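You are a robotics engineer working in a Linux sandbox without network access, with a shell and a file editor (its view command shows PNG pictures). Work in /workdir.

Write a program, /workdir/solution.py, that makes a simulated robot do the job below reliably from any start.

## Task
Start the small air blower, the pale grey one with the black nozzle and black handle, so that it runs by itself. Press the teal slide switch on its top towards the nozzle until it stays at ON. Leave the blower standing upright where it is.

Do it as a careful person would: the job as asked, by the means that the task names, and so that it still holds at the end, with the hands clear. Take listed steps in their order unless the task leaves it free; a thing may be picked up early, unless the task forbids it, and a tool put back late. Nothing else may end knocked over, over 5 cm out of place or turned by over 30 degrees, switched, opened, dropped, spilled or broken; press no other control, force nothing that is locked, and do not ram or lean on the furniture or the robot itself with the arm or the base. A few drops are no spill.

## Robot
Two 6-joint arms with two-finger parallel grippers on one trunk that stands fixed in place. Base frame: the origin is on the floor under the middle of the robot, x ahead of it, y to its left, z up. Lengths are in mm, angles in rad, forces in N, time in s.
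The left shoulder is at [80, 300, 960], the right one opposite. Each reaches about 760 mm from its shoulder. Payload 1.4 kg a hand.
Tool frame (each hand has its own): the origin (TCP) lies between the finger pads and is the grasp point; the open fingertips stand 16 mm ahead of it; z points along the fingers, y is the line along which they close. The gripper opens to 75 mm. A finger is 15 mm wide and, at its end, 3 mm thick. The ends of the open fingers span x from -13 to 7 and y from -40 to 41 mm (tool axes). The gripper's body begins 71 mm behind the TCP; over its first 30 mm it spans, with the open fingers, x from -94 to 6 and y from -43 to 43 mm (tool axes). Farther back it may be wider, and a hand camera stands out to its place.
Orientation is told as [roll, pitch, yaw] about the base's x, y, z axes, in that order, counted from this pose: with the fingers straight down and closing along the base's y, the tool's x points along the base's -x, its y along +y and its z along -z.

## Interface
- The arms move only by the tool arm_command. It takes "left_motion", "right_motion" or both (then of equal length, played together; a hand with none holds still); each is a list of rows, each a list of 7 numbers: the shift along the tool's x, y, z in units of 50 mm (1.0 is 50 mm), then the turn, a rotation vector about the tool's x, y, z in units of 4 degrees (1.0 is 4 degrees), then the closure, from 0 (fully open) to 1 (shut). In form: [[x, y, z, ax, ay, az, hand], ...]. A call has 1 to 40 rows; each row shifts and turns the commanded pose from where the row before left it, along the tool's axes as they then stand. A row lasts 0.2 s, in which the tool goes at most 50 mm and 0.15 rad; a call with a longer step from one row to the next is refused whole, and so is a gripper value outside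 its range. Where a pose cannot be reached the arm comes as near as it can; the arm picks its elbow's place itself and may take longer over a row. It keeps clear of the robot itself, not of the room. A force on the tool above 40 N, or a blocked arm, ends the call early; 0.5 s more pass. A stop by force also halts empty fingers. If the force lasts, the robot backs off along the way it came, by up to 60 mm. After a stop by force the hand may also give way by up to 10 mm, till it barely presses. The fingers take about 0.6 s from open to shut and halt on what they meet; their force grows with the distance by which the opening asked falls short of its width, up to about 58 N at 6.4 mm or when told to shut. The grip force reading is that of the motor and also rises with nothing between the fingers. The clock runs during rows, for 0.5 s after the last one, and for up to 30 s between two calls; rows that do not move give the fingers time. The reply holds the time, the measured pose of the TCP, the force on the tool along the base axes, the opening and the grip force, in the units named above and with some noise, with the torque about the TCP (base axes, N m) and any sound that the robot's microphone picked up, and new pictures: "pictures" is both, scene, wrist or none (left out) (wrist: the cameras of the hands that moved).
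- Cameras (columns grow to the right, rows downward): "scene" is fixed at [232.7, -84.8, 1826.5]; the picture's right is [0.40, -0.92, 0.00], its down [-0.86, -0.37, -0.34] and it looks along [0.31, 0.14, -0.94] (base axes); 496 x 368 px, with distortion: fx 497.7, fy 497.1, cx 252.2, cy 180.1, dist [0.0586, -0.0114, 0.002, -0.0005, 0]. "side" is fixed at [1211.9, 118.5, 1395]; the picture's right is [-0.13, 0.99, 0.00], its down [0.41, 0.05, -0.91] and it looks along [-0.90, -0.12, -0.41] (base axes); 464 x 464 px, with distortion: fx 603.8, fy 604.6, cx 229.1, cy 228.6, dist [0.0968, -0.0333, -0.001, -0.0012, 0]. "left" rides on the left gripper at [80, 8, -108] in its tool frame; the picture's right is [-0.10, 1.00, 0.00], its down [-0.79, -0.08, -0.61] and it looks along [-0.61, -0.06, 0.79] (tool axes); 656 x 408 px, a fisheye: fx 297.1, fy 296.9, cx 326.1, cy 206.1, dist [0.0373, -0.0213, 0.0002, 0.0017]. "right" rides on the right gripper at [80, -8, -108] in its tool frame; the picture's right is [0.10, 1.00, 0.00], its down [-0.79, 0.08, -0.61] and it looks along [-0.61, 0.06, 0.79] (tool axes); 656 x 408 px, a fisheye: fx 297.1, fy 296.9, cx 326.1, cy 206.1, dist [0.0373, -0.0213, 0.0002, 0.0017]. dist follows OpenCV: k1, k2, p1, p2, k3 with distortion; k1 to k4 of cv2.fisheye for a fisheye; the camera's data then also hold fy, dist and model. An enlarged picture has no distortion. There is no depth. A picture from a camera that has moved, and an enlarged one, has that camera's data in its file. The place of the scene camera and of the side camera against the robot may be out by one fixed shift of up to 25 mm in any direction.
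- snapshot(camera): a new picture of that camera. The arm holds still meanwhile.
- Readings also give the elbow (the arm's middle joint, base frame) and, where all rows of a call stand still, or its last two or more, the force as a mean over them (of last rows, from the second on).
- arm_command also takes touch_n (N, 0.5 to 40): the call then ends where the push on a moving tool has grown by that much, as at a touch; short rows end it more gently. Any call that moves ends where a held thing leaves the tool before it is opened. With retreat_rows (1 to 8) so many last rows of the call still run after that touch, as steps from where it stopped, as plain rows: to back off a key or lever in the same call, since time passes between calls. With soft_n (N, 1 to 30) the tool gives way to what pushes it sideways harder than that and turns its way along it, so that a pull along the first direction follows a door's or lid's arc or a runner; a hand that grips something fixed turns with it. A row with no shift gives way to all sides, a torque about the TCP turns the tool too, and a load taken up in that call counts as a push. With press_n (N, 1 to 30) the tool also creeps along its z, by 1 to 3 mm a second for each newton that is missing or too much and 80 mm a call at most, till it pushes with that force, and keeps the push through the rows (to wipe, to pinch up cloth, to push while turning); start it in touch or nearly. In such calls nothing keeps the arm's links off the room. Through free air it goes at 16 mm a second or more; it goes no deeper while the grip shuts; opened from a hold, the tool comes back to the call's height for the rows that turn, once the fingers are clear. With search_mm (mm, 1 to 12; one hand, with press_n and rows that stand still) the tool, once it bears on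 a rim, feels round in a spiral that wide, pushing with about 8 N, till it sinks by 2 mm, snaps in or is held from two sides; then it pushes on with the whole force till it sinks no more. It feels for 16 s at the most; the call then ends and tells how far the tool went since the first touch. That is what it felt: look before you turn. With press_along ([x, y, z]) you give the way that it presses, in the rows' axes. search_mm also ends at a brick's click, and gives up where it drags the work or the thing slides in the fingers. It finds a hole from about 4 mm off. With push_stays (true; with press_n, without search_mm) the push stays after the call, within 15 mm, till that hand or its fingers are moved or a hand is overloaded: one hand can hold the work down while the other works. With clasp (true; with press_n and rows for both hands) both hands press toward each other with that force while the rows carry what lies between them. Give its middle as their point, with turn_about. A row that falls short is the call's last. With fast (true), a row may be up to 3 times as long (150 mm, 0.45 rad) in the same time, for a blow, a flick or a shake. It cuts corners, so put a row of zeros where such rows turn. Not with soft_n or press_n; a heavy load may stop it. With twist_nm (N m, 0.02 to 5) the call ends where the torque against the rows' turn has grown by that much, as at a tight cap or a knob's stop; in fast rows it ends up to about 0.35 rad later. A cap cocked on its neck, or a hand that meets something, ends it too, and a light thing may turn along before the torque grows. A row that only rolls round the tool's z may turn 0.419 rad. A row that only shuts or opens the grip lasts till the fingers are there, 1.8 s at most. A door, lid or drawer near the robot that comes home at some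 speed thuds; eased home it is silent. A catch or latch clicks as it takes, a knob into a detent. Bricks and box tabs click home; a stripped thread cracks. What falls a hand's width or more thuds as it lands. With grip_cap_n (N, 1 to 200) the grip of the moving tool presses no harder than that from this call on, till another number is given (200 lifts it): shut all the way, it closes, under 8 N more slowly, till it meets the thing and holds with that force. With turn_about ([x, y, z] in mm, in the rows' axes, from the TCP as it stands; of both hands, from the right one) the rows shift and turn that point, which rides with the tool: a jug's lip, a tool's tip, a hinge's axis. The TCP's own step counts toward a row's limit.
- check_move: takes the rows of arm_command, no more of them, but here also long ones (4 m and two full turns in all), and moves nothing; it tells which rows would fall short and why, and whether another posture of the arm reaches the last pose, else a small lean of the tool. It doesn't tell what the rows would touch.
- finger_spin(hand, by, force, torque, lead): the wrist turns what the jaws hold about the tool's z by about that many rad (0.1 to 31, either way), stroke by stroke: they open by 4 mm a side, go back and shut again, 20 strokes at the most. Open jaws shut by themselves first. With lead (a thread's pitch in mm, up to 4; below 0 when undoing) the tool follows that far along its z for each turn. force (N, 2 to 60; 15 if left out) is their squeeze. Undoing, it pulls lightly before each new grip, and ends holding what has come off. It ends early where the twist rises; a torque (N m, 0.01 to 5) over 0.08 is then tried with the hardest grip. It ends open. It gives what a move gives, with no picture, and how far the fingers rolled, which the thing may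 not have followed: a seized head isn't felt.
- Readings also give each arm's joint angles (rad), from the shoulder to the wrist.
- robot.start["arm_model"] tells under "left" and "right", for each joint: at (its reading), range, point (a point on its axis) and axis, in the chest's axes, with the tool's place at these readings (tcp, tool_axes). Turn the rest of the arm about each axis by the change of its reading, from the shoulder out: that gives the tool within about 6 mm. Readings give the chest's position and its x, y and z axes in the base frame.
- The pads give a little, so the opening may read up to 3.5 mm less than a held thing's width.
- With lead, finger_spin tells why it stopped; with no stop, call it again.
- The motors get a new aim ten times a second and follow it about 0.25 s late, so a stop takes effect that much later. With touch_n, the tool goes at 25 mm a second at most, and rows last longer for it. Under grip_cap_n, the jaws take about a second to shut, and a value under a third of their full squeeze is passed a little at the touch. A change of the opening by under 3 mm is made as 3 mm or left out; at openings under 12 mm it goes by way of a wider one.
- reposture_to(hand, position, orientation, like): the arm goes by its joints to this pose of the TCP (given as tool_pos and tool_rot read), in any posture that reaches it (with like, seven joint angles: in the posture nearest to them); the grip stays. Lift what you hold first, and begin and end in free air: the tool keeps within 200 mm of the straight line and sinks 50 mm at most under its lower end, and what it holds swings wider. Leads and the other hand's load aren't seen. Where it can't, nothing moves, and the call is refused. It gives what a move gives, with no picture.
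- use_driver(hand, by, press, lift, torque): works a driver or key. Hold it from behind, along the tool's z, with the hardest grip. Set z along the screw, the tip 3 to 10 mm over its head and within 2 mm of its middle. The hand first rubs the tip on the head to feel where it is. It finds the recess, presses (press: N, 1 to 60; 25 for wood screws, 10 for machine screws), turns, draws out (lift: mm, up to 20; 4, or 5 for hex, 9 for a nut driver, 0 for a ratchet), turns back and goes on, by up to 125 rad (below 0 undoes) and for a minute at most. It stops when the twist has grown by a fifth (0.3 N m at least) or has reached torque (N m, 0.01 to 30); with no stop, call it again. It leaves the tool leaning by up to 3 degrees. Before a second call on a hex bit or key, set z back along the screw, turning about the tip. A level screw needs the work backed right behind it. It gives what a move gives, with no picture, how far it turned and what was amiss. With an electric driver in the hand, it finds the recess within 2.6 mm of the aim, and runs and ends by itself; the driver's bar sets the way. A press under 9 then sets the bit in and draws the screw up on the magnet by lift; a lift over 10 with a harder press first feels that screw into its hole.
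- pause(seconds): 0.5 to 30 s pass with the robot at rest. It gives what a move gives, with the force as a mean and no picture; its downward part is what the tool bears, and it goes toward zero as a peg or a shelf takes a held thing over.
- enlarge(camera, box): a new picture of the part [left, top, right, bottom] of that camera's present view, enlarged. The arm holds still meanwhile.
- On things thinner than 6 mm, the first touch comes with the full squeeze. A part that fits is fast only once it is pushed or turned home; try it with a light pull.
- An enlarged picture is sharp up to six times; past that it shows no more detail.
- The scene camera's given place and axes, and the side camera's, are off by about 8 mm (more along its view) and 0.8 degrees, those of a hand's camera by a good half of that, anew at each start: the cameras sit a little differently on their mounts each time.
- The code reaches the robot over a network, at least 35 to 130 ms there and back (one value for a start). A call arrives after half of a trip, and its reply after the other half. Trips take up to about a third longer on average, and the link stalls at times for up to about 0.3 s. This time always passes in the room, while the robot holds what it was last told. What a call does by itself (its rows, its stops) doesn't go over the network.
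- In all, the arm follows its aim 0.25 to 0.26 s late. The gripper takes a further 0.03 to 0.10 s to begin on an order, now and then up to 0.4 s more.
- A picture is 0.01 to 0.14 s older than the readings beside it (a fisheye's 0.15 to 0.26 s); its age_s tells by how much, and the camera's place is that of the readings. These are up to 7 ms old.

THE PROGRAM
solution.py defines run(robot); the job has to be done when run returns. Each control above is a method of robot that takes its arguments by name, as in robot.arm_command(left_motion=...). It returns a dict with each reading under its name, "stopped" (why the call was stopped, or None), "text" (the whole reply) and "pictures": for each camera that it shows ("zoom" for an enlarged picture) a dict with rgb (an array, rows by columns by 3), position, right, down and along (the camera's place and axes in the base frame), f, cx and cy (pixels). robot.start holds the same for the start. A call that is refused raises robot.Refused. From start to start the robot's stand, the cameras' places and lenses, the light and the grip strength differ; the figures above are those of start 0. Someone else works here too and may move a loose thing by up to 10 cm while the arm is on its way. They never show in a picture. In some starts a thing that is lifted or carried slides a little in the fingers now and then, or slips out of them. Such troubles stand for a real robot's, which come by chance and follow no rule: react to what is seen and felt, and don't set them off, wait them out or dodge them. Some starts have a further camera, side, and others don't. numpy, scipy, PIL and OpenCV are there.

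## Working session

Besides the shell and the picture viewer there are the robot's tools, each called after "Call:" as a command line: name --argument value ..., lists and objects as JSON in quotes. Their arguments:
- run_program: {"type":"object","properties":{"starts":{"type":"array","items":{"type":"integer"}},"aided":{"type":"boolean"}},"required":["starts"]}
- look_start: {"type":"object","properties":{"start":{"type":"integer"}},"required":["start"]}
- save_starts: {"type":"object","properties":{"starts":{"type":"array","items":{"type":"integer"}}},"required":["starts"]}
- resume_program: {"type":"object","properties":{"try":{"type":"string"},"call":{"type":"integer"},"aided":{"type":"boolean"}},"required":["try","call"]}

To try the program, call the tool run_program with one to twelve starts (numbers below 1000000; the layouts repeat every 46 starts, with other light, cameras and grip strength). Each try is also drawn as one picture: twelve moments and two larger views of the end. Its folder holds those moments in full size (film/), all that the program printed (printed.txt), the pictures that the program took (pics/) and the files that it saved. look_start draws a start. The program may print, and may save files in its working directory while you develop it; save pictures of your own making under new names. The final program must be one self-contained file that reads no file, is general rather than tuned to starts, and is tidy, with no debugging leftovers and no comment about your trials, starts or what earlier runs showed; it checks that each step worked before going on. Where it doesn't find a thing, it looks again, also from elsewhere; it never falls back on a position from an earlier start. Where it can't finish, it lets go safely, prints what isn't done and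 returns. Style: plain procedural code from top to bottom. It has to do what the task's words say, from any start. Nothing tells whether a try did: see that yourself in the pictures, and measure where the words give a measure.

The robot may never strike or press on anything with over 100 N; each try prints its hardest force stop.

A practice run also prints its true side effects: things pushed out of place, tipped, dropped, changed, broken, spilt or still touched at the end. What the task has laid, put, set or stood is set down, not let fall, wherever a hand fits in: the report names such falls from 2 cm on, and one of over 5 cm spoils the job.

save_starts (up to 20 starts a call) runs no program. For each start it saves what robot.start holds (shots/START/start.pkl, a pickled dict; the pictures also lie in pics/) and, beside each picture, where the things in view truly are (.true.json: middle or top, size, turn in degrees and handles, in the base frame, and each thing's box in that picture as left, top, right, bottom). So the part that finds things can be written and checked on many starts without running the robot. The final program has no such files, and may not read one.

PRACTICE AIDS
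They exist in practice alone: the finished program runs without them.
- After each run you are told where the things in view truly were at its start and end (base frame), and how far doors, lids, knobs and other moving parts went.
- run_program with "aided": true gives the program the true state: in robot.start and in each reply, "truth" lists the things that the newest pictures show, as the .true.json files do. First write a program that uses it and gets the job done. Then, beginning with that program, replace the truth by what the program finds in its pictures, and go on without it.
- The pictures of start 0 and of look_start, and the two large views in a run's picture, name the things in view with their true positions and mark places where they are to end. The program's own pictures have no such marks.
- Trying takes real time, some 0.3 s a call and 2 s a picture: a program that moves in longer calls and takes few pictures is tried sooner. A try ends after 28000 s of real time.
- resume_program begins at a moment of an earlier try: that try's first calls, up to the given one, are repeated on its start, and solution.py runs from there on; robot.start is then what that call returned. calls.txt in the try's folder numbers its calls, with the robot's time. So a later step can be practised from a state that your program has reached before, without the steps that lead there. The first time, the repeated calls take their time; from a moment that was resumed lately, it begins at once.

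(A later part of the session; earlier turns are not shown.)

```bash
cd /workdir && ls && cat runs/007_start0/printed.txt | head -150
```

```text
F.pkl
P.pkl
core.py
dev.py
head.py
kin.py
m0.png
m1.png
m2.png
main.py
mont.py
motion.py
pics
poses.pkl
runs
shots
showlog.py
solution.py
start0
t1.py
t2.py
t3.py
t4.py
t5.py
t6.py
tab.py
v.png
vis.py
  look#0 knob0 [605.9  -8.3 931.8] rot [  0.   -0.  -89.4] slide -0.3 match 0.81 knob 40 tips  1.0s
t2.9 l [ 396.4  299.7 1005.5] lag [-0.7 -0.8 -0.7] F [-4.0, 0.7, -2.8] op 75.0 0.0 jl [ 2.4 -2.3  8.1 -3.2  2.2  1.4] q [   7  440 1185 1517 1583   -3] [([620.0, 12.0, 918.0], 0.0, None), ([620.0, -23.0, 837.0], 0, -90.0)] 
t6.3 l [527.2 -41.  984.9] lag [-0.3  0.5  1.4] F [-1.9, 3.6, -1.4] op 75.0 0.0 jl [-1.9 -1.5 -8.6 16.9 -6.9 11.7] q [ 829  749 1079  490 2400  304] [([620.0, 12.0, 918.0], 0.0, None), ([620.0, -23.0, 837.0], 0, -90.0)] 
  look#1 knob0 [617.5   7.1 916. ] rot [  0.5  -4.3 -87.7] slide 0.3 match 0.89 knob 33 tips [ -1.5 -81.8 225.2  69.2 -84.  200.4] 0.2s
t8.1 l [607.2 -23.5 952.5] lag [-2.5 -0.2  2.5] F [-8.2, 5.4, -0.4] op 75.0 0.1 jl [ 5.9 -9.9 11.1 -1.4  9.8 -0.8] q [ 698  969  838  412 2302  244] [([620.0, 12.0, 918.0], 0.0, None), ([620.0, -23.0, 837.0], 0, -90.0)] 
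t9.1 l [611.  -25.4 951.2] lag [-1.1 -2.4  3.6] F [-4.6, 3.3, 0.0] op 75.0 0.1 jl [ 5.7 -3.7 -0.5 -2.9  5.8 -1. ] q [ 693  986  813  414 2288  244] [([620.0, 12.0, 918.0], 0.0, None), ([620.0, -23.0, 837.0], 0, -90.0)] 
  look#2 knob0 [620.1   9.9 917.3] rot [  0.2  -4.4 -88.1] slide -0.1 match 0.82 knob 31 tips [-13.8  -1.5 187.7  58.5  -1.1 168. ] 1.6s
t11.7 l [612.  -20.3 935.2] lag [-1.4 -1.2  2.4] F [1.8, -2.5, 1.0] op 75.0 0.1 jl [ 4.8  0.3 -6.7  8.4 11.3  5.1] q [ 684  988  864  375 2283  244] [([620.0, 12.0, 918.0], 0.0, None), ([620.0, -23.0, 837.0], 0, -90.0)] 
t12.5 l [612.4 -20.9 934.5] lag [-1.3 -0.6  0.5] F [-5.9, 3.6, -0.7] op 75.0 0.1 jl [  4.2   5.4 -10.8  11.8  10.6   5.8] q [ 684  988  869  365 2278  239] [([620.0, 12.0, 918.0], 0.0, None), ([620.0, -23.0, 837.0], 0, -90.0)] 
t13.3 l [612.8 -21.4 931. ] lag [-0.8 -0.6 -5. ] F [4.6, -4.6, 0.9] op 75.0 0.0 jl [ 1.2  5.7  8.5 -6.4  3.3  2.8] q [ 682  986  887  347 2272  237] [([620.0, 12.0, 918.0], 0.0, None), ([620.0, -23.0, 837.0], 0, -90.0)] 
t14.1 l [611.3 -22.8 932.1] lag [-1.7 -1.9 -9.3] F [-8.6, 7.6, -2.2] op 75.0 0.1 jl [ 3.4 10.4  9.3 -4.2 -2.1  3. ] q [ 686  986  878  361 2272  237] [([620.0, 12.0, 918.0], 0.0, None), ([620.0, -23.0, 837.0], 0, -90.0)] 
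t14.9 l [612.8 -21.7 938. ] lag [-1.2 -2.1 -7.7] F [-2.0, 1.7, -2.9] op 75.0 0.1 jl [ 0.7 11.  -1.7  4.6 -8.4  1.9] q [ 682  984  859  375 2272  237] [([620.0, 12.0, 918.0], 0.0, None), ([620.0, -23.0, 837.0], 0, -90.0)] 
t15.7 l [613.7 -20.5 935.2] lag [ 0.2 -1.2 -9. ] F [-7.4, 4.6, -2.2] op 75.0 0.1 jl [-0.7 12.6  2.6 -4.9 -7.1  0.5] q [ 682  984  874  356 2279  236] [([620.0, 12.0, 918.0], 0.0, None), ([620.0, -23.0, 837.0], 0, -90.0)] 
t16.5 l [612.3 -21.6 935.5] lag [ 0.2 -1.3 -9.9] F [3.2, -3.0, -0.7] op 75.0 0.1 jl [ 0.9 15.9  2.7 -8.6 -6.8 -0.9] q [ 686  984  874  358 2279  237] [([620.0, 12.0, 918.0], 0.0, None), ([620.0, -23.0, 837.0], 0, -90.0)] 
  look#3 knob0 [621.3   9.7 918. ] rot [ -1.   -4.7 -88.9] slide -0.3 match 0.88 knob 22 tips [-19.   -1.6 171.9  53.1  -0.1 151.3] 0.2s
t17.7 l [611.8 -22.  934.6] lag [-1.3 -1.2 -4.8] F [-7.6, 5.8, -2.5] op 75.0 0.1 jl [ 3.7  5.6  4.9 -3.4  4.1  0.3] q [ 682  984  866  377 2260  241] [([620.0, 12.0, 918.0], 0.0, None), ([620.0, -23.0, 837.0], 0, -90.0)] 
t18.5 l [613.1 -21.1 934.9] lag [-1.5 -0.1  0.6] F [-0.6, -0.8, 0.7] op 75.0 0.0 jl [ 3.6 -4.9  7.8 -2.2  8.4 -0.5] q [ 679  984  866  374 2257  241] [([620.0, 12.0, 918.0], 0.0, None), ([620.0, -23.0, 837.0], 0, -90.0)] 
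t19.3 l [613.6 -21.7 934. ] lag [-1.1  0.3  5.1] F [-1.9, 1.0, -0.4] op 75.0 0.1 jl [  2.  -12.9   5.5   1.8   6.5   1.4] q [ 677  984  866  372 2248  241] [([620.0, 12.0, 918.0], 0.0, None), ([620.0, -23.0, 837.0], 0, -90.0)] 
t20.1 l [613.9 -22.8 930.7] lag [-0.5 -0.4  6.3] F [0.4, -0.3, -0.1] op 75.0 0.1 jl [ 2.6 -9.4  1.8  2.7  4.   2.1] q [ 679  997  859  374 2248  241] [([620.0, 12.0, 918.0], 0.0, None), ([620.0, -23.0, 837.0], 0, -90.0)] 
t20.9 l [612.9 -22.9 928.8] lag [-0.9 -1.2  5.6] F [-11.5, 10.2, -1.8] op 75.0 0.1 jl [ 2.2 -8.4 -5.3  7.9  1.1  0.7] q [ 679  998  855  380 2248  239] [([620.0, 12.0, 918.0], 0.0, None), ([620.0, -23.0, 837.0], 0, -90.0)] 
t21.6 l [614.9 -22.7 930.4] lag [ 0.7 -1.8  6.5] F [1.7, -2.0, 1.6] op 75.0 0.0 jl [ 0.9 -6.  -9.3  4.3 -1.9  1.8] q [ 677  998  855  372 2248  241] [([620.0, 12.0, 918.0], 0.0, None), ([620.0, -23.0, 837.0], 0, -90.0)] 
t22.4 l [613.9 -22.2 928.6] lag [ 1.3 -1.8  5.6] F [-0.9, 0.6, 0.0] op 75.0 0.0 jl [ -0.4  -2.7 -14.1   6.4  -4.3   1.7] q [ 677  998  857  377 2248  241] [([620.0, 12.0, 918.0], 0.0, None), ([620.0, -23.0, 837.0], 0, -90.0)] 
t23.2 l [613.8 -22.2 928.6] lag [ 1.8 -1.9  4.7] F [0.9, -1.0, 1.1] op 75.0 0.0 jl [ -1.4   2.9 -23.   12.1  -6.3   2.1] q [ 677  998  857  377 2248  241] [([620.0, 12.0, 918.0], 0.0, None), ([620.0, -23.0, 837.0], 0, -90.0)] 
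  look#4 knob0 [620.9  10.9 917.5] rot [ -0.4  -4.5 -88.7] slide 0.1 match 0.89 knob 19 tips [-17.5   1.  164.8  54.8   0.5 145. ] 0.1s
t24.2 l [614.3 -22.1 923.1] lag [ 3.2 -2.7  3. ] F [5.1, -4.3, 1.3] op 75.0 0.2 jl [ -2.   14.6 -38.7  17.1  -6.1   6.7] q [ 679  998  888  335 2260  239] [([620.0, 11.0, 918.0], 0.7, None), ([620.0, -23.0, 837.0], 0, -90.0)] 
t25.0 l [614.6 -22.2 923.1] lag [ 4.9 -3.7  1.3] F [9.1, -7.1, 0.9] op 75.0 0.1 jl [ -0.7  22.2 -39.2   3.7  -2.1  10.7] q [ 681  995  901  318 2264  237] [([620.0, 11.0, 918.0], 0.7, None), ([620.0, -23.0, 837.0], 0, -90.0)] 
t25.8 l [612.5 -20.3 923.9] lag [ 4.5 -2.7  0.4] F [-3.5, 3.0, -2.2] op 75.0 0.0 jl [ -0.9  15.1 -19.9 -10.6   1.7   6.6] q [ 681  981  922  316 2265  229] [([620.0, 11.0, 918.0], 0.7, None), ([620.0, -23.0, 837.0], 0, -90.0)] 
t26.6 l [612.4 -20.7 924.3] lag [ 4.1 -2.1 -0.1] F [5.0, -3.4, -0.6] op 75.0 0.1 jl [ -0.4  10.5  -6.6 -22.5   3.6  -1.4] q [ 681  981  920  318 2262  227] [([620.0, 11.0, 918.0], 0.7, None), ([620.0, -23.0, 837.0], 0, -90.0)] 
  look#5 knob0 [619.    9.3 918.5] rot [  1.   -4.4 -89. ] slide 0.9 match 0.86 knob 14 tips [-21.    1.6 160.1  51.2   1.4 139.8] 0.2s
t27.7 l [611.9 -20.9 923.6] lag [5.3 0.  0.9] F [3.2, -1.4, -0.2] op 75.0 0.1 jl [ -7.1   8.5  -8.  -18.3   0.1   8.2] q [ 682  963  972  260 2271  229] [([620.0, 11.0, 918.0], 0.7, None), ([620.0, -23.0, 837.0], 0, -90.0)] 
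t28.5 l [609.3 -23.7 923.7] lag [ 3.9 -0.6  2. ] F [-4.3, 3.8, -0.1] op 75.0 0.0 jl [ -3.5   4.9  -9.  -11.3   3.3  10.3] q [ 691  963  970  264 2279  222] [([620.0, 11.0, 918.0], 0.7, None), ([620.0, -23.0, 837.0], 0, -90.0)] 
t29.3 l [611.2 -22.5 924.3] lag [ 4.4 -0.1  3.6] F [9.9, -9.1, 0.7] op 75.0 0.0 jl [ -3.    3.4  -6.5 -16.7   3.1   4.4] q [ 688  963  974  253 2272  213] [([620.0, 11.0, 918.0], 0.7, None), ([620.0, -23.0, 837.0], 0, -90.0)] 
t30.1 l [610.7 -23.8 923.7] lag [ 4.4 -0.8  4.7] F [5.8, -5.7, 1.2] op 75.0 0.1 jl [ -3.3   0.2  -3.2 -21.7   3.4  -1.2] q [ 689  963  976  250 2274  213] [([620.0, 11.0, 918.0], 0.7, None), ([620.0, -23.0, 837.0], 0, -90.0)] 
t30.9 l [609.3 -23.4 923.9] lag [ 3.1 -1.2  6. ] F [-2.8, 2.9, -0.8] op 75.0 0.0 jl [ -2.1  -2.1  -9.1 -11.    5.1  -1.3] q [ 689  963  967  267 2276  218] [([620.0, 11.0, 918.0], 0.7, None), ([620.0, -23.0, 837.0], 0, -90.0)] 
t31.7 l [609.5 -23.1 923.9] lag [ 1.9 -1.2  7.3] F [-1.0, 1.4, 0.0] op 75.0 0.1 jl [ -0.4  -5.2 -11.2  -1.2   4.7  -2.3] q [ 689  963  967  267 2276  218] [([620.0, 11.0, 918.0], 0.7, None), ([620.0, -23.0, 837.0], 0, -90.0)] 
t32.5 l [610.9 -22.  923.2] lag [ 2.1 -0.2  7.9] F [-5.3, 3.8, 0.7] op 75.0 0.1 jl [ -1.9  -5.2 -12.3   3.5   3.6  -2.1] q [ 686  965  970  260 2274  218] [([620.0, 11.0, 918.0], 0.7, None), ([620.0, -23.0, 837.0], 0, -90.0)] 
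t33.3 l [610.2 -23.  923.3] lag [ 1.6 -0.1  8.6] F [-3.0, 2.8, 1.2] op 75.0 0.0 jl [ -0.2  -5.2 -15.8   9.5   7.    0.4] q [ 689  965  970  260 2276  220] [([620.0, 11.0, 918.0], 0.7, None), ([620.0, -23.0, 837.0], 0, -90.0)] 
  look#6 knob0 [618.7   9.8 917.5] rot [  1.4  -4.4 -88.9] slide 0.1 match 0.87 knob 13 tips [-18.3  -0.1 160.   53.9  -0.4 140. ] 0.2s
t35.0 l [610.4 -22.6 923.5] lag [1.8 0.3 8.8] F [1.0, -0.5, 0.8] op 68.2 0.5 jl [ -0.2  -5.2 -15.8   9.5   9.    0.4] q [ 689  965  970  260 2278  220] [([620.0, 8.0, 918.0], 3.3, None), ([620.0, -23.0, 837.0], 0, -90.0)] 
  look#7 knob0 [618.6   9.5 917.9] rot [  1.6  -4.3 -88.9] slide 3.0 match 0.87 knob 13 tips [-15.7   0.  159.1  50.   -0.2 140.8] 0.2s
t37.0 l [611.1 -22.6 922.5] lag [2.5 0.3 7.8] F [3.0, -2.5, 1.7] op 62.0 0.4 jl [-1.2 -5.2 -6.8 -6.5  7.  -4.6] q [ 688  965  979  244 2276  215] [([620.0, 5.0, 918.0], 6.4, None), ([620.0, -23.0, 837.0], 0, -90.0)] 
  look#8 knob0 [618.6   9.2 918.1] rot [  1.6  -4.1 -89. ] slide 5.9 match 0.88 knob 13 tips [-13.1   0.8 157.   46.8   0.7 140.7] 0.2s
t38.9 l [610.8 -22.5 922.3] lag [2.2 0.4 7.6] F [2.3, -0.9, 2.1] op 58.1 0.4 jl [-0.2 -5.2 -6.8 -4.5  9.  -3.6] q [ 689  965  979  246 2278  216] [([620.0, 3.0, 918.0], 8.1, None), ([620.0, -23.0, 837.0], 0, -90.0)] 
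  look#9 knob0 [618.4   8.9 918.1] rot [  1.7  -4.1 -89.1] slide 7.7 match 0.89 knob 12 tips [-11.7   0.6 156.4  44.4   0.7 141.1] 0.2s
t40.9 l [611.1 -22.1 922.2] lag [2.5 0.8 7.5] F [0.9, -2.2, 1.4] op 54.1 0.5 jl [-1.2 -7.2 -6.8 -4.5  7.  -1.6] q [ 688  963  979  246 2276  218] [([620.0, 1.0, 918.0], 10.1, None), ([620.0, -24.0, 837.0], 0, -90.0)] 
  look#10 knob0 [618.6   9.2 918.3] rot [  1.9  -4.1 -89. ] slide 9.6 match 0.87 knob 14 tips [ -9.9   0.8 155.5  42.4   0.6 141.4] 0.2s
t42.6 l [611.7 -22.5 921.3] lag [3.1 0.4 6.6] F [-0.9, 1.2, -1.2] op 50.2 0.0 jl [ -1.2  -7.2   2.2 -20.5  10.   -4.6] q [ 688  963  988  230 2279  215] [([620.0, -1.0, 918.0], 12.0, None), ([620.0, -24.0, 837.0], 0, -90.0)] 
  look#11 knob0 [618.2   8.5 918.2] rot [  2.   -4.  -89.1] slide 11.6 match 0.86 knob 13 tips [ -8.3   1.7 154.3  40.2   1.7 141.3] 0.2s
t44.5 l [611.8 -22.4 921.3] lag [3.2 0.5 6.6] F [0.1, -0.2, 0.6] op 48.8 27.0 jl [ -1.2  -7.2   2.2 -20.5  10.   -3.6] q [ 688  963  988  230 2279  216] [([620.0, -1.0, 918.0], 12.0, None), ([620.0, -24.0, 837.0], 0, -90.0)] 
  look#12 knob0 [618.2   8.6 918.1] rot [  2.   -4.  -88.9] slide 11.7 match 0.88 knob 16 tips [ -7.6   1.8 154.   39.6   1.7 141.5] 0.2s
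t46.8 l [611.9 -25.2 922.8] lag [ 3.3 -2.3  8.1] F [-2.2, 1.0, -1.1] op 48.0 35.7 jl [ -0.2  -7.2  -1.8 -23.5   3.    5.4] q [ 689  963  984  227 2272  225] [([620.0, -5.0, 919.0], 12.1, None), ([620.0, -26.0, 837.0], 2, -90.0)] 
  look#13 knob0 [618.6   5.5 919.4] rot [  1.7  -2.4 -88.5] slide 11.6 match 0.86 knob 17 tips [ -7.3   1.6 154.   39.6   1.2 143.7] 0.2s
t48.5 l [610.6 -23.4 921.8] lag [ 2.  -0.5  7.1] F [-4.8, 5.0, 0.0] op 49.9 0.2 jl [ -0.2  -5.2  -2.8 -11.5  10.    3.4] q [ 689  965  983  239 2279  223] [([620.0, -3.0, 918.0], 12.0, None), ([620.0, -24.0, 837.0], 1, -90.0)] 
  look#14 knob0 [618.2   7.5 918.8] rot [  1.7  -3.4 -88.5] slide 11.6 match 0.86 knob 13 tips [ -8.2   0.6 154.   40.2   0.2 141.9] 0.7s
t50.9 l [611.3 -23.7 921.7] lag [ 2.7 -0.8  7. ] F [-1.9, 0.2, 0.6] op 59.8 0.0 jl [ -1.2  -7.2  -2.8 -11.5   5.    3.4] q [ 688  963  983  239 2274  223] [([620.0, 1.0, 918.0], 12.0, None), ([619.0, -22.0, 837.0], 0, -90.0)] 
  look#15 knob0 [618.5  11.6 917.9] rot [  1.7  -4.4 -89. ] slide 11.5 match 0.88 knob 15 tips [ -8.6   0.9 155.6  49.2   0.9 140.2] 0.2s
t52.7 l [611.1 -24.5 922. ] lag [ 2.5 -1.6  7.3] F [-1.4, 1.1, 1.2] op 74.8 0.0 jl [ -0.2  -7.2  -2.8 -14.5   5.   -1.6] q [ 689  963  983  236 2274  218] [([620.0, 1.0, 918.0], 12.0, None), ([619.0, -22.0, 837.0], 0, -90.0)] 
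  look#16 knob0 [618.2  10.9 917.5] rot [  1.4  -4.4 -89.1] slide 11.9 match 0.87 knob 18 tips [-15.6   1.3 158.2  56.6   1.3 138.9] 0.2s
t54.4 l [611.3 -23.6 981.7] lag [ 0.2  0.9 -0.3] F [-3.4, 3.8, -0.3] op 74.8 0.0 jl [-1.6 -0.  -1.6  5.7 -1.6  0.6] q [ 688  958  754  475 2272  220] [([620.0, 1.0, 918.0], 12.0, None), ([619.0, -22.0, 837.0], 0, -90.0)] 
  look#17 knob0 [619.7   7.3 917.6] rot [  0.7  -4.7 -89.3] slide 12.0 match 0.89 knob 39 tips [-15.4   0.7 218.1  56.8   1.1 198.3] 0.2s
t56.7 l [493.2  73.9 978.6] lag [ 1.9 -2.5 -3.1] F [3.6, -3.1, -0.5] op 74.8 0.0 jl [  2.6  19.  -19.6  14.7   0.6  -0.1] q [ 688  291 1833   75 2271  218] [([620.0, 1.0, 918.0], 12.0, None), ([619.0, -22.0, 837.0], 0, -90.0)] 
t: 59.2
left_tool_pos: [493.1, 73.9, 978.5]
left_tool_rot: [0.408, -1.06, -0.342]
left_force: [2.8, -2.6, 0.3]
left_mean force: [3.5, -2.97, 0.55]
left_ft_torque: [0.05, 0.09, 0.0]
left_opening: 74.8
left_grasp_force: 0.0
left_joint angles: [0.688, 0.291, 0.0, 1.834, 0.075, 2.271, 0.218]
left_elbow: [134.0, 239.1, 1212.9]
right_tool_pos: [397.4, -299.7, 885.5]
right_tool_rot: [-0.007, -0.004, 0.009]
right_force: [0.2, -0.8, -0.5]
right_mean force: [-0.16, -0.02, 0.0]
right_ft_torque: [-0.01, -0.02, -0.01]
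right_opening: 75.0
right_grasp_force: 0.1
right_joint angles: [0.003, 0.464, 0.0, 1.628, 1.045, 1.578, -0.005]
right_elbow: [197.9, -299.0, 1196.0]
chest position: [0.0, 0.2, 959.9]
chest axes: [[1.0, 0.0, 0.0], [0.0, 1.0, 0.0], [0.0, 0.0, 1.0]]
  look#18 knob0 [605.7  -7.4 931.4] rot [  0.   -0.  -89.8] slide 12.0 match 0.81 knob 37 tips  0.9s
```

```bash
cd /workdir && cat core.py
```

```text
"""Switch the air blower on: one hand steadies it by the nozzle, the other slides the knob.

Poses are 4 x 4 matrices, lengths are mm. The blower's own frame lies under the middle
of its foot, with x towards the nozzle and z up.
"""
import itertools

import cv2
import numpy as np
from scipy.ndimage import map_coordinates
from scipy.optimize import least_squares
from scipy.spatial import ConvexHull
from scipy.spatial.transform import Rotation

HANDS = ("left", "right")
BACK, DARK, PALE, TEAL = range(4)

AXIS_Z = 128.0
PLATE_Z = 153.0
KNOB = np.array([-12.0, 0.0, 158.0])
KNOB_HALF = 6.0
TRAVEL = 12.0
MIDDLE = np.array([12.0, 0.0, 92.0])
FINGERTIP = np.array([6.3, 0.0, 13.3])


class Trouble(Exception):
    """A step did not work."""


# ---------------------------------------------------------------- poses

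def unit(v):
    return np.asarray(v, float) / np.linalg.norm(v)


def frame(position=(0, 0, 0), axes=np.eye(3)):
    pose = np.eye(4)
    pose[:3, :3], pose[:3, 3] = axes, position
    return pose


def turned(vector):
    return Rotation.from_rotvec(vector).as_matrix()


def turn_between(a, b):
    """Rotation vector from pose a to pose b, in a's axes."""
    return Rotation.from_matrix(a[:3, :3].T @ b[:3, :3]).as_rotvec()


def place(pose, points):
    return np.asarray(points, float) @ pose[:3, :3].T + pose[:3, 3]


def shifted(pose, by):
    return frame(by) @ pose


inv = np.linalg.inv


# ---------------------------------------------------------------- shapes, as convex solids

def solid(points):
    points = np.array(points, float)
    planes = np.unique(ConvexHull(points).equations.round(6), axis=0)
    return planes[:, :3], -planes[:, 3], points


def block(low, high, radius=0.0):
    low, high = np.array(low, float), np.array(high, float)
    normals = np.array([unit(d) for d in itertools.product((-1, 0, 1), repeat=3)
                        if any(d) and (radius or np.abs(d).sum() == 1)])
    offsets = normals @ (low + high) / 2 + np.abs(normals) @ ((high - low) / 2 - radius) + radius
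    return normals, offsets, np.array(list(itertools.product(*zip(low, high))))


def cone(x0, r0, x1, r1):
    angles = np.linspace(0, 2 * np.pi, 32, endpoint=False)
    return solid([(x, r * np.cos(a), AXIS_Z + r * np.sin(a)) for x, r in ((x0, r0), (x1, r1)) for a in angles])


BODY = [
    (DARK, cone(40.2, 12.9, 87.6, 5.5)),
    (PALE, cone(26.2, 23.1, 40.2, 17.5)),
    (PALE, cone(-37.2, 23.1, 26.2, 23.1)),
    (PALE, cone(-42.0, 18.0, -37.2, 23.1)),
    (DARK, cone(-43.1, 15.8, -42.0, 15.8)),
    (DARK, block((-35.7, -9.9, 149), (24.2, 9.9, PLATE_Z))),
    (DARK, block((-17.4, -14.6, 10), (17.4, 14.6, 110.3), 9.7)),
    (DARK, block((-30.6, -22.4, 0), (30.6, 22.4, 19.4), 5.3)),
]


def blower_shape(slide):
    x = KNOB[0] + slide
    return BODY + [(TEAL, block((x - KNOB_HALF, -6.2, PLATE_Z), (x + KNOB_HALF, 6.2, 162.3), 2.2))]


def finger_shape(opening):
    """Both fingers in the tool frame: a blade and a rib each."""
    blade = [(x, y, 0) for x in (0, -13) for y in (-0.1, 2.5)]
    blade += [(x, y, -85) for x in (6.2, -78) for y in (1.6, 12.7)]
    rib = [(x, y, -18.1) for x in (-0.7, -5.7) for y in (1.4, 4.7)]
    rib += [(x, y, -85) for x in (4.2, -0.8) for y in (7, 26.9)]
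    return [(DARK, solid((np.array(piece) + FINGERTIP + [0, opening / 2, 0]) * [1, side, 1]))
            for side in (-1, 1) for piece in (blade, rib)]


PALM = (DARK, block((-96, -75, -100), (14, 75, -58)))


# ---------------------------------------------------------------- pictures

def camera_pose(picture):
    axes = np.column_stack([picture["right"], picture["down"], picture["along"]])
    return frame(picture["position"], Rotation.from_matrix(axes).as_matrix())


def to_pixels(picture, rays):
    """Pixels of directions given in the camera's axes."""
    x, y, z = np.moveaxis(rays, -1, 0)
    if picture.get("model") == "fisheye":
        radius = np.hypot(x, y) + 1e-9
        angle = np.arctan2(radius, z)
        scale = angle * np.polyval([*picture["dist"][::-1], 1], angle ** 2) / radius
        x, y = x * scale, y * scale
    else:
        x, y = x / np.maximum(z, 1e-6), y / np.maximum(z, 1e-6)
        k1, k2, p1, p2, k3 = picture.get("dist", np.zeros(5))
        q = x * x + y * y
        scale = 1 + k1 * q + k2 * q ** 2 + k3 * q ** 3
        x, y = (x * scale + 2 * p1 * x * y + p2 * (q + 2 * x * x),
                y * scale + p1 * (q + 2 * y * y) + 2 * p2 * x * y)
    return np.stack([picture["cx"] + picture["f"] * x, picture["cy"] + picture.get("fy", picture["f"]) * y], -1)


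def to_ray(picture, pixel):
    """Unit direction of a pixel in the camera's axes."""
    aim = np.zeros(2)
    for _ in range(12):
        angle = np.linalg.norm(aim)
        ray = np.r_[aim * np.sinc(angle / np.pi), np.cos(angle)]
        aim = aim + 0.7 * (pixel - to_pixels(picture, ray)) / picture["f"]
    return ray


def grey_and_teal(rgb):
    r, g, b = cv2.GaussianBlur(rgb.astype(np.float32), (0, 0), 0.8).transpose(2, 0, 1)
    teal = np.minimum(np.minimum(g, 1.25 * b), 2.5 * g - 1.5 * b) - r
    return np.sqrt((r + g + b) / 3 + 10) * 8, np.maximum(teal, 0) / (g + 25) * 120


def view_of(picture, camera, point, half, size, in_front=None):
    """An undistorted square view centred on a point; in_front is a (shape, pose) that hides things."""
    towards = point - camera[:3, 3]
    z = unit(towards)
    x = unit(np.cross(camera[:3, 1], z))
    pose = frame(camera[:3, 3], np.column_stack([x, np.cross(z, x), z]))
    f = size / 2 * np.linalg.norm(towards) / half
    grid = (np.arange(size) - (size - 1) / 2) / f
    rays = np.stack([*np.meshgrid(grid, grid), np.ones((size, size))], -1)
    uv = to_pixels(picture, rays @ (camera[:3, :3].T @ pose[:3, :3]).T).astype(np.float32)
    rgb = cv2.remap(picture["rgb"], uv[..., 0], uv[..., 1], cv2.INTER_CUBIC, borderMode=cv2.BORDER_REPLICATE)
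    grey, teal = grey_and_teal(rgb)
    clear = ((uv >= 0) & (uv <= np.array(picture["rgb"].shape[1::-1]) - 1)).all(-1)
    view = dict(pose=pose, f=f, size=size, rays=rays.astype(np.float32), grey=grey, teal=teal, clear=clear)
    if in_front:
        clear &= cv2.dilate(render(view, *in_front)[0], np.ones((5, 5), np.uint8)) == BACK
    return view


def render(view, shape, pose):
    """Colour class and depth of a shape at each pixel of a view."""
    size = view["size"]
    colours, depths = np.zeros((size, size), np.uint8), np.full((size, size), np.inf, np.float32)
    eye = inv(pose) @ view["pose"]
    for colour, (normals, offsets, corners) in shape:
        corners = place(inv(eye), corners)
        window = np.s_[:, :]
        if corners[:, 2].min() > 1:
            uv = corners[:, :2] / corners[:, 2:] * view["f"] + size / 2
            (left, top), (right, bottom) = np.clip([uv.min(0) - 1, uv.max(0) + 2], 0, size).astype(int)
            window = np.s_[top:bottom, left:right]
        rays = view["rays"][window]
        gaps = offsets - normals @ eye[:3, 3] + 1e-7
        if not rays.size or gaps.min() > 0:
            continue
        nearness = (normals @ eye[:3, :3] / gaps[:, None]).astype(np.float32) @ rays.reshape(-1, 3).T
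        enters = nearness[gaps < 0].min(0).reshape(rays.shape[:2])
        leaves = nearness[gaps > 0].max(0).reshape(rays.shape[:2])
        hit = (enters > leaves) & (enters > 1 / depths[window])
        colours[window][hit], depths[window][hit] = colour, 1 / enters[hit]
    return colours, depths


def outline(view, shape, pose):
    """Points on the shape's colour borders: pixel, outward normal, depth and colour inside."""
    colours, depths = render(view, shape, pose)
    found = []
    for colour, beside in ((TEAL, (BACK, DARK, PALE)), (DARK, (BACK, PALE)), (PALE, (BACK,))):
        inside, outside = colours == colour, np.isin(colours, beside)
        slope = -np.dstack(np.gradient(cv2.GaussianBlur(inside.astype(np.float32), (0, 0), 1.2))[::-1])
        for dx, dy in ((1, 0), (0, 1), (-1, 0), (0, -1)):
            y, x = np.argwhere((inside & np.roll(outside, (-dy, -dx), (0, 1)))[3:-3, 3:-3]).T + 3
            normal = slope[y, x] + slope[y + dy, x + dx]
            length = np.linalg.norm(normal, axis=1) + 1e-9
            normal = normal / length[:, None]
            depth = np.minimum(depths[y, x], depths[y + dy, x + dx])
            rows = np.column_stack([x + dx / 2, y + dy / 2, normal, depth, np.full(len(x), colour)])
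            found.append(rows[(normal @ [dx, dy] > 0.7) & (length > 0.25) & view["clear"][y, x]])
    found = np.vstack(found)
    return found[:, :2], found[:, 2:4], found[:, 4], found[:, 5]


def edge_offsets(view, pixels, normals, colours, reach):
    """How far the picture's edge lies from each outline point, and how much that counts."""
    steps = np.arange(-reach - 1, reach + 1.1, 0.5)
    at = (pixels[:, None] + steps[:, None] * normals[:, None]).transpose(2, 0, 1)[::-1]
    profile = np.where((colours == TEAL)[:, None], -map_coordinates(view["teal"], at, order=1, mode="nearest"),
                       map_coordinates(view["grey"], at, order=1, mode="nearest"))
    clear = map_coordinates(view["clear"].astype(np.uint8), at, order=0)
    rise = (profile[:, 2:] - profile[:, :-2]) * clear[:, 2:] * clear[:, :-2]
    rise[colours == PALE] = np.abs(rise[colours == PALE])
    before, here, after = rise[:, :-2], rise[:, 1:-1], rise[:, 2:]
    steps = steps[2:-2]
    merit = ((here >= after) & (here > before)) * np.sqrt(np.maximum(here, 0)) * np.exp(-0.5 * (steps / reach) ** 2)
    best = np.arange(len(pixels)), merit.argmax(1)
    before, here, after = before[best], here[best], after[best]
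    weights = np.clip((here - 1.5) / 4, 0, 1) * (merit[best] > 0) * np.where(colours == PALE, 0.3, 1)
    offsets = steps[best[1]] + 0.25 * (before - after) / np.minimum(before - 2 * here + after, -1e-6)
    return np.where(weights > 0, offsets, 0), weights


def fit(view, shape_at, pose, slide, reaches, pivot, stiffness, use=None):
    """Lay a shape's outline on the picture's edges: pose, knob slide and the share of the outline that matches.

    stiffness holds the turn about each axis of the shape to that of the pose given.
    """
    first, eye = pose, view["pose"]
    for reach in reaches:
        pixels, normals, depths, colours = outline(view, shape_at(slide), pose)
        flat = (pixels - (view["size"] - 1) / 2) / view["f"]
        points = place(inv(pose) @ eye, np.column_stack([flat * depths[:, None], depths]))
        counts = use(points) if use else np.ones(len(points), bool)
        if counts.sum() < 60:
            return dict(pose=pose, slide=slide, match=0.0, knob=0.0)
        offsets, weights = edge_offsets(view, pixels, normals, colours, reach)
        pull = np.column_stack([normals, -(normals * flat).sum(1)]) * (view["f"] / depths)[:, None]
        pull = pull @ (pose[:3, :3].T @ eye[:3, :3]).T
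        effect = np.column_stack([pull, np.cross(points - pivot, pull), pull[:, 0] * (colours == TEAL)])
        prior = np.r_[0.01, 0.01, 0.01, stiffness, 2.0]
        home = np.r_[0, 0, 0, turn_between(pose, first), 0]
        trust = weights * counts
        for _ in range(6):
            step = np.linalg.solve(effect.T * trust @ effect + np.diag(prior), effect.T * trust @ offsets + prior * home)
            misses = offsets - effect @ step
            trust = weights * counts / (1 + (misses / (0.3 * reach)) ** 2) ** 2
        pose = pose @ frame(pivot + step[:3], turned(step[3:6])) @ frame(-pivot)
        slide = float(np.clip(slide + step[6], -2, TRAVEL + 2))
    matches = (np.abs(misses) < 1) & (weights > 0.1)
    return dict(pose=pose, slide=slide, match=matches[counts & (colours != PALE)].mean(),
                knob=matches[colours == TEAL].sum() * depths.mean() / view["f"])


def knob_candidates(picture, camera):
    """Teal patches: the direction of each and the distance at which it would be the size of the knob."""
    teal = grey_and_teal(picture["rgb"])[1]
    _, labels, stats, centres = cv2.connectedComponentsWithStats((teal > 28).astype(np.uint8))
    found = []
    for i in np.flatnonzero(stats[1:, 4] >= 6) + 1:
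        patch = teal[labels == i]
        area = (patch > patch.max() / 2).sum()
        if patch.max() > 38 and max(stats[i, 2:4]) < 3 * min(stats[i, 2:4]):
            found.append((camera[:3, :3] @ to_ray(picture, centres[i]), 13 * picture["f"] / np.sqrt(area)))
    return found


def likeness(view, pose, slide):
    """How well the picture's light and dark areas agree with the blower at this pose, up to 1."""
    colours = render(view, blower_shape(slide), pose)[0]
    near = (cv2.dilate(colours, np.ones((9, 9), np.uint8)) > 0) & view["clear"]
    drawn = np.array([0.55, 0.0, 1.0, 0.5])[colours[near]]
    if near.sum() < 200 or drawn.std() == 0:
        return 0.0
    return np.mean((drawn - drawn.mean()) * view["grey"][near]) / (drawn.std() * view["grey"][near].std() + 1e-6)


def fit_blower(picture, camera, pose, slide, in_front):
    """Refine a guess at the blower's pose. A fixed camera knows which way is up; a hand's camera less so."""
    level = 3e3 if in_front else 1e6
    view = view_of(picture, camera, place(pose, MIDDLE), 125, 160, in_front)
    rough = fit(view, blower_shape, pose, slide, (10, 8, 6, 4, 3), MIDDLE, (level, level, 1e3))
    if rough["match"] < 0.4:
        return dict(rough, match=0.0)
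    view = view_of(picture, camera, place(rough["pose"], MIDDLE), 115, 340, in_front)
    return fit(view, blower_shape, rough["pose"], rough["slide"], (6, 4, 3, 2, 2), MIDDLE, (level, level, 1e3))


def locate(picture, camera, guess=None, slide=0.0, in_front=None):
    """The blower in one picture, or None. Starts from the guess, and from each teal patch if that fits poorly."""
    best = fit_blower(picture, camera, guess, slide, in_front) if guess is not None else dict(match=0.0)
    if best["match"] < 0.85:
        eye, starts = camera[:3, 3], []
        for ray, distance in knob_candidates(picture, camera):
            if guess is None:
                turns = [turned([0, 0, a]) for a in np.radians(np.arange(0, 360, 15))]
            elif np.linalg.norm(np.cross(place(guess, KNOB) - eye, ray)) < 160 and distance < 700:
                turns = [guess[:3, :3] @ turned([0, 0, a]) for a in np.radians([-30, -15, 0, 15, 30])]
            else:
                continue
            view = view_of(picture, camera, eye + ray * distance - [0, 0, 40], 150, 110, in_front)
            for scale, axes in itertools.product((0.7, 0.8, 0.9, 1.0, 1.12, 1.25), turns):
                pose = frame(eye + ray * distance * scale - axes @ (KNOB + [slide, 0, 0]), axes)
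                starts.append((likeness(view, pose, slide), pose))
        for _, pose in sorted(starts, key=lambda start: -start[0])[:4]:
            best = max(best, fit_blower(picture, camera, pose, slide, in_front), key=lambda seen: seen["match"])
            if best["match"] >= 0.85:
                break
    return best if best["match"] > 0.6 else None


def camera_mount(picture, tool, opening):
    """Where a hand's camera sits in the tool frame, measured on the open fingertips; None if they aren't made out."""
    given, shape = inv(tool) @ camera_pose(picture), finger_shape(opening)
    view = view_of(picture, given, np.array([0, 0, -5.0]), 70, 300)
    best = dict(match=0.0)
    for shift in ((0, 0, 0), (6, 0, 5), (-6, 0, -5), (0, 7, 0), (0, -7, 0)):
        seen = fit(view, lambda _: shape, frame(shift), 0, (20, 14, 9, 6, 4, 3, 2), given[:3, 3], (2e5,) * 3,
                   lambda points: (points[:, 2] > -33) & (points[:, 0] > -45))
        best = max(best, seen, key=lambda s: s["match"])
        if best["match"] > 0.9:
            break
    return inv(best["pose"]) @ given if best["match"] > 0.75 else None
```

```bash
cd /workdir && cat motion.py main.py dev.py showlog.py mont.py
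```

```text
# ---------------------------------------------------------------- the arms

def tool_pose(reply, hand):
    axes = Rotation.from_euler("xyz", reply[hand + "_tool_rot"]).as_matrix() @ np.diag([-1.0, 1, -1])
    return frame(reply[hand + "_tool_pos"], axes)


def new_arm(robot, hand):
    start = robot.start
    return dict(robot=robot, hand=hand, reply=start, pose=tool_pose(start, hand), aim=tool_pose(start, hand),
                home=tool_pose(start, hand), grip=0.0, mount=None, blower=None)


def reading(arm, name):
    return arm["reply"][arm["hand"] + "_" + name]


def command(arm, aims, speed=150.0, still=1, **options):
    """Lead the commanded pose through the aims on straight lines, at this many mm a second."""
    rows = []
    for aim in aims:
        start = arm["aim"]
        shift, turn = aim[:3, 3] - start[:3, 3], turn_between(start, aim)
        count = int(np.ceil(max(np.linalg.norm(shift) / (0.2 * speed), np.linalg.norm(turn) / 0.12, 1)))
        for i in range(count):
            axes = start[:3, :3] @ turned(turn * i / count)
            rows.append([*(shift @ axes / count / 50), *(np.degrees(turn) / count / 4), arm["grip"]])
        arm["aim"] = aim
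    rows += [[0] * 6 + [arm["grip"]]] * still
    for i in range(0, len(rows), 40):
        motion = {arm["hand"] + "_motion": np.array(rows[i:i + 40], float).tolist()}
        arm["reply"] = arm["robot"].arm_command(**motion, pictures="none", **options)
        arm["pose"] = tool_pose(arm["reply"], arm["hand"])
        if arm["reply"]["stopped"]:
            arm["aim"] = arm["pose"]
            raise Trouble(f"the {arm['hand']} arm stopped: {arm['reply']['stopped']}")


def miss(arm, goal):
    return np.linalg.norm(goal[:3, 3] - arm["pose"][:3, 3])


def go(arm, goal, within=None, speed=150.0, tries=8):
    """Move to a pose; the soft joints trail, so lead the command on until the readings are within so many mm."""
    if miss(arm, goal) > 40:
        command(arm, [goal], speed)
        if within is None:
            return
    for _ in range(tries):
        if within and miss(arm, goal) < within and np.linalg.norm(turn_between(arm["pose"], goal)) < 0.02:
            return
        command(arm, [frame(arm["aim"][:3, 3] + goal[:3, 3] - arm["pose"][:3, 3],
                            arm["aim"][:3, :3] @ turned(turn_between(arm["pose"], goal)))], min(speed, 50), still=0)
        if within is None:
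            return


def set_grip(arm, closure, **options):
    arm["grip"] = closure
    command(arm, [], still=4, **options)


def look(arm, slide=0.0):
    """The blower as this hand's camera sees it, in the frame of this arm's readings."""
    picture = arm["robot"].snapshot(camera=arm["hand"])["pictures"][arm["hand"]]
    in_front = finger_shape(reading(arm, "opening")) + [PALM], arm["pose"]
    seen = locate(picture, arm["pose"] @ arm["mount"], arm["blower"], slide, in_front)
    if seen:
        arm["blower"] = seen["pose"]
    return seen


def look_from_afar(robot, name):
    """The blower as a fixed camera sees it: each teal patch is enlarged and tried."""
    picture = robot.snapshot(camera=name)["pictures"][name]
    camera = camera_pose(picture)
    height, width = picture["rgb"].shape[:2]
    patches = [(camera[:3, 3] + ray * distance, distance) for ray, distance in knob_candidates(picture, camera)]
    for point, distance in sorted(patches, key=lambda patch: np.linalg.norm(patch[0] - [550, 0, 900]))[:5]:
        centre = to_pixels(picture, place(inv(camera), point - [0, 0, 50]))
        half = 120 * picture["f"] / distance
        box = np.clip([centre - half, centre + half], 0, [width, height]).astype(int).ravel().tolist()
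        close_up = robot.enlarge(camera=name, box=box)["pictures"]["zoom"]
        seen = locate(close_up, camera_pose(close_up))
        if seen:
            return seen
    return None


def joint_angles(model, chest, pose):
    """The joint angles that give a tool pose, and how far (mm) they leave it unmet."""
    ranges, at = np.array(model["range"]), np.array(model["at"])
    free = np.flatnonzero(ranges[:, 1] > ranges[:, 0])

    def unmet(angles):
        tool = chest
        for i, angle in zip(free, angles):
            point = np.array(model["point"][i])
            tool = tool @ frame(point, turned(unit(model["axis"][i]) * (angle - at[i]))) @ frame(-point)
        tool = tool @ frame(model["tcp"], np.array(model["tool_axes"]).T)
        return np.r_[tool[:3, 3] - pose[:3, 3], 200 * turn_between(tool, pose)]

    result = least_squares(unmet, at[free], bounds=ranges[free].T)
    return result.x, np.linalg.norm(result.fun)


def pinch_pose(tilt, side=1, lean=15.5, front=(40.2, 0, 142.0), shut=47.5):
    """The tool, in the blower's frame, whose front fingertip meets the housing's shoulder as the knob reaches ON."""
    axes = turned([0, np.radians(lean), 0]) @ turned([0, 0, side * np.pi / 2]) @ turned([0, -np.radians(tilt), 0]) @ np.diag([-1.0, 1, -1])
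    return frame(np.array(front) - axes @ (FINGERTIP - [0, side * shut / 2, 0]), axes)


def run(robot):
    P = new_arm(robot, "left")
    P["mount"] = camera_mount(robot.start["pictures"]["left"], P["pose"], reading(P, "opening"))
    P["blower"] = look_from_afar(robot, "scene")["pose"]
    pinch = pinch_pose(62)
    go(P, shifted(P["pose"], (0, 0, 120)))
    go(P, P["blower"] @ shifted(pinch, (0, -70, 50))); look(P)
    go(P, P["blower"] @ shifted(pinch, (0, 0, 30)), 3); look(P)
    go(P, P["blower"] @ shifted(pinch, (0, 0, 15)), 1.5); look(P)
    go(P, P["blower"] @ shifted(pinch, (0, 0, 7)), 1); look(P)
    go(P, P["blower"] @ shifted(pinch, (0, 0, 3)), 1); look(P)
    go(P, P["blower"] @ pinch, 0.7); look(P)
    slide = 0
    for op in (68, 62, 58, 54, 50, 46, 43):
        set_grip(P, 1 - op / 75); s = look(P, slide)
        slide = s["slide"] if s else slide
        robot.enlarge(camera="left", box=[240, 110, 420, 250])
    for op in (50, 60, 75):
        set_grip(P, 1 - op / 75); look(P, slide)
    go(P, shifted(P["pose"], (0, 0, 60))); look(P, slide)
    go(P, shifted(P["pose"], (-120, 100, 0)))
    print(robot.pause(seconds=2)["text"])
    look_from_afar(robot, "scene")


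# ---- development logging
import pickle as _pk, time as _tm
np.set_printoptions(precision=1, suppress=True, linewidth=200)
_LOG = []; _OP = [75]
def _eul(T): return Rotation.from_matrix(T[:3, :3]).as_euler("xyz", degrees=True)
_locate, _command, _run = locate, command, run
def locate(picture, camera, guess=None, slide=0.0, in_front=None, *a, **k):
    t = _tm.process_time()
    r = _locate(picture, camera, guess, slide, in_front, *a, **k)
    _LOG.append(dict(picture=dict(picture), camera=camera, guess=guess, slide=slide, in_front=in_front, seen=r))
    if r: print(f"  look#{len(_LOG)-1} knob0", place(r["pose"], KNOB), "rot", _eul(r["pose"]), f"slide {r['slide']:.1f} match {r['match']:.2f} knob {r['knob']:.0f}",
                "tips", place(inv(r["pose"]) @ in_front[1], [FINGERTIP + [0, s * _OP[0] / 2, 0] for s in (1, -1)]).ravel() if in_front else "", f"{_tm.process_time()-t:.1f}s")
    else: print(f"  look#{len(_LOG)-1} NONE")
    return r
def command(arm, aims, *a, **k):
    try: _command(arm, aims, *a, **k)
    finally:
        r = arm["reply"]; o = "left" if arm["hand"] == "right" else "right"
        _OP[0] = reading(arm, "opening"); st = arm["robot"].start
        qc = joint_angles(st["arm_model"][arm["hand"]], frame(st["chest position"], np.array(st["chest axes"]).T), arm["aim"])[0]
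        tr = [(t["centre"], t.get("now", t.get("tilt")), t.get("yaw")) for t in r.get("truth", []) if "blower" in t["name"]]
        extra = [l for l in r["text"].split("\n") if not l.startswith(("left_", "right_", "chest", "t:", "left joints", "right joints"))]
        print(f"t{r['t']:.1f}", arm["hand"][0], arm["pose"][:3, 3], "lag", arm["pose"][:3, 3] - arm["aim"][:3, 3], "F", reading(arm, "force"), "op", reading(arm, "opening"), reading(arm, "grasp_force"), "jl", 1000 * (np.delete(reading(arm, "joint angles"), 2) - qc), "q", (1000 * np.delete(reading(arm, "joint angles"), 2)).astype(int), tr or "", extra or "")
def run(robot):
    try: _run(robot)
    finally: _pk.dump(_LOG, open("log.pkl", "wb"))
import sys,pickle,cv2,numpy as np
from core import *
from mont import mont
def draw(l,seen='log',half=115,size=340,k=1.5,centre=MIDDLE):
    r=l['seen'] if seen=='log' else seen
    pose=r['pose'] if r else l['guess']; cam=l['camera']
    pt=place(pose,centre) if pose is not None else cam[:3,3]+cam[:3,:3]@to_ray(l['picture'],np.array(l['picture']['rgb'].shape[1::-1])/2)*1000
    v=view_of(l['picture'],cam,pt,half,size,l['in_front'])
    uv=to_pixels(l['picture'],v['rays']@(cam[:3,:3].T@v['pose'][:3,:3]).T).astype(np.float32)
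    im=cv2.remap(l['picture']['rgb'],uv[...,0],uv[...,1],cv2.INTER_CUBIC)[:,:,::-1]
    im=((im/255)**0.7*255).astype(np.uint8); im[~v['clear'],0]=np.minimum(255,im[~v['clear'],0].astype(int)+50)
    im=cv2.resize(im,None,fx=k,fy=k,interpolation=cv2.INTER_CUBIC)
    if pose is not None:
        px,n,d,c=outline(v,blower_shape(r['slide'] if r else l['slide']),pose)
        for p,cc in list(zip(px,c))[::2]: im[int((p[1]+.5)*k),int((p[0]+.5)*k)]={DARK:(0,255,255),PALE:(255,0,0),TEAL:(0,0,255)}[int(cc)]
    return im
if __name__=='__main__':
    L=pickle.load(open(sys.argv[1]+'/log.pkl','rb')); ids=[int(a) for a in sys.argv[2:]] or range(len(L)); ims=[]
    for i in ids:
        im=draw(L[i]); r=L[i]['seen']; cv2.putText(im,f"{i} "+(f"m{r['match']:.2f} s{r['slide']:.1f}" if r else 'NONE'),(4,16),0,0.6,(0,255,0),2); ims.append(im)
    mont(ims,cols=4,W=510,H=510)
import cv2,glob,numpy as np,sys,os
def mont(fs,out='v.png',cols=3,W=656,H=464):
    ims=[]
    for f in fs:
        im=cv2.imread(f) if isinstance(f,str) else f
        s=min(W/im.shape[1],H/im.shape[0]); im=cv2.resize(im,None,fx=s,fy=s,interpolation=cv2.INTER_CUBIC if s>1 else cv2.INTER_AREA)[:H,:W]
        im=np.pad(im,((0,H-im.shape[0]),(0,W-im.shape[1]),(0,0)))
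        if isinstance(f,str): cv2.putText(im,'/'.join(f.split('/')[-3::2]),(4,14),0,0.5,(0,255,255),1)
        ims.append(im)
    while len(ims)%cols: ims.append(np.zeros_like(ims[0]))
    cv2.imwrite(out,np.vstack([np.hstack(ims[i:i+cols]) for i in range(0,len(ims),cols)]))
if __name__=='__main__':
    mont(sys.argv[2:],cols=int(sys.argv[1]))
```

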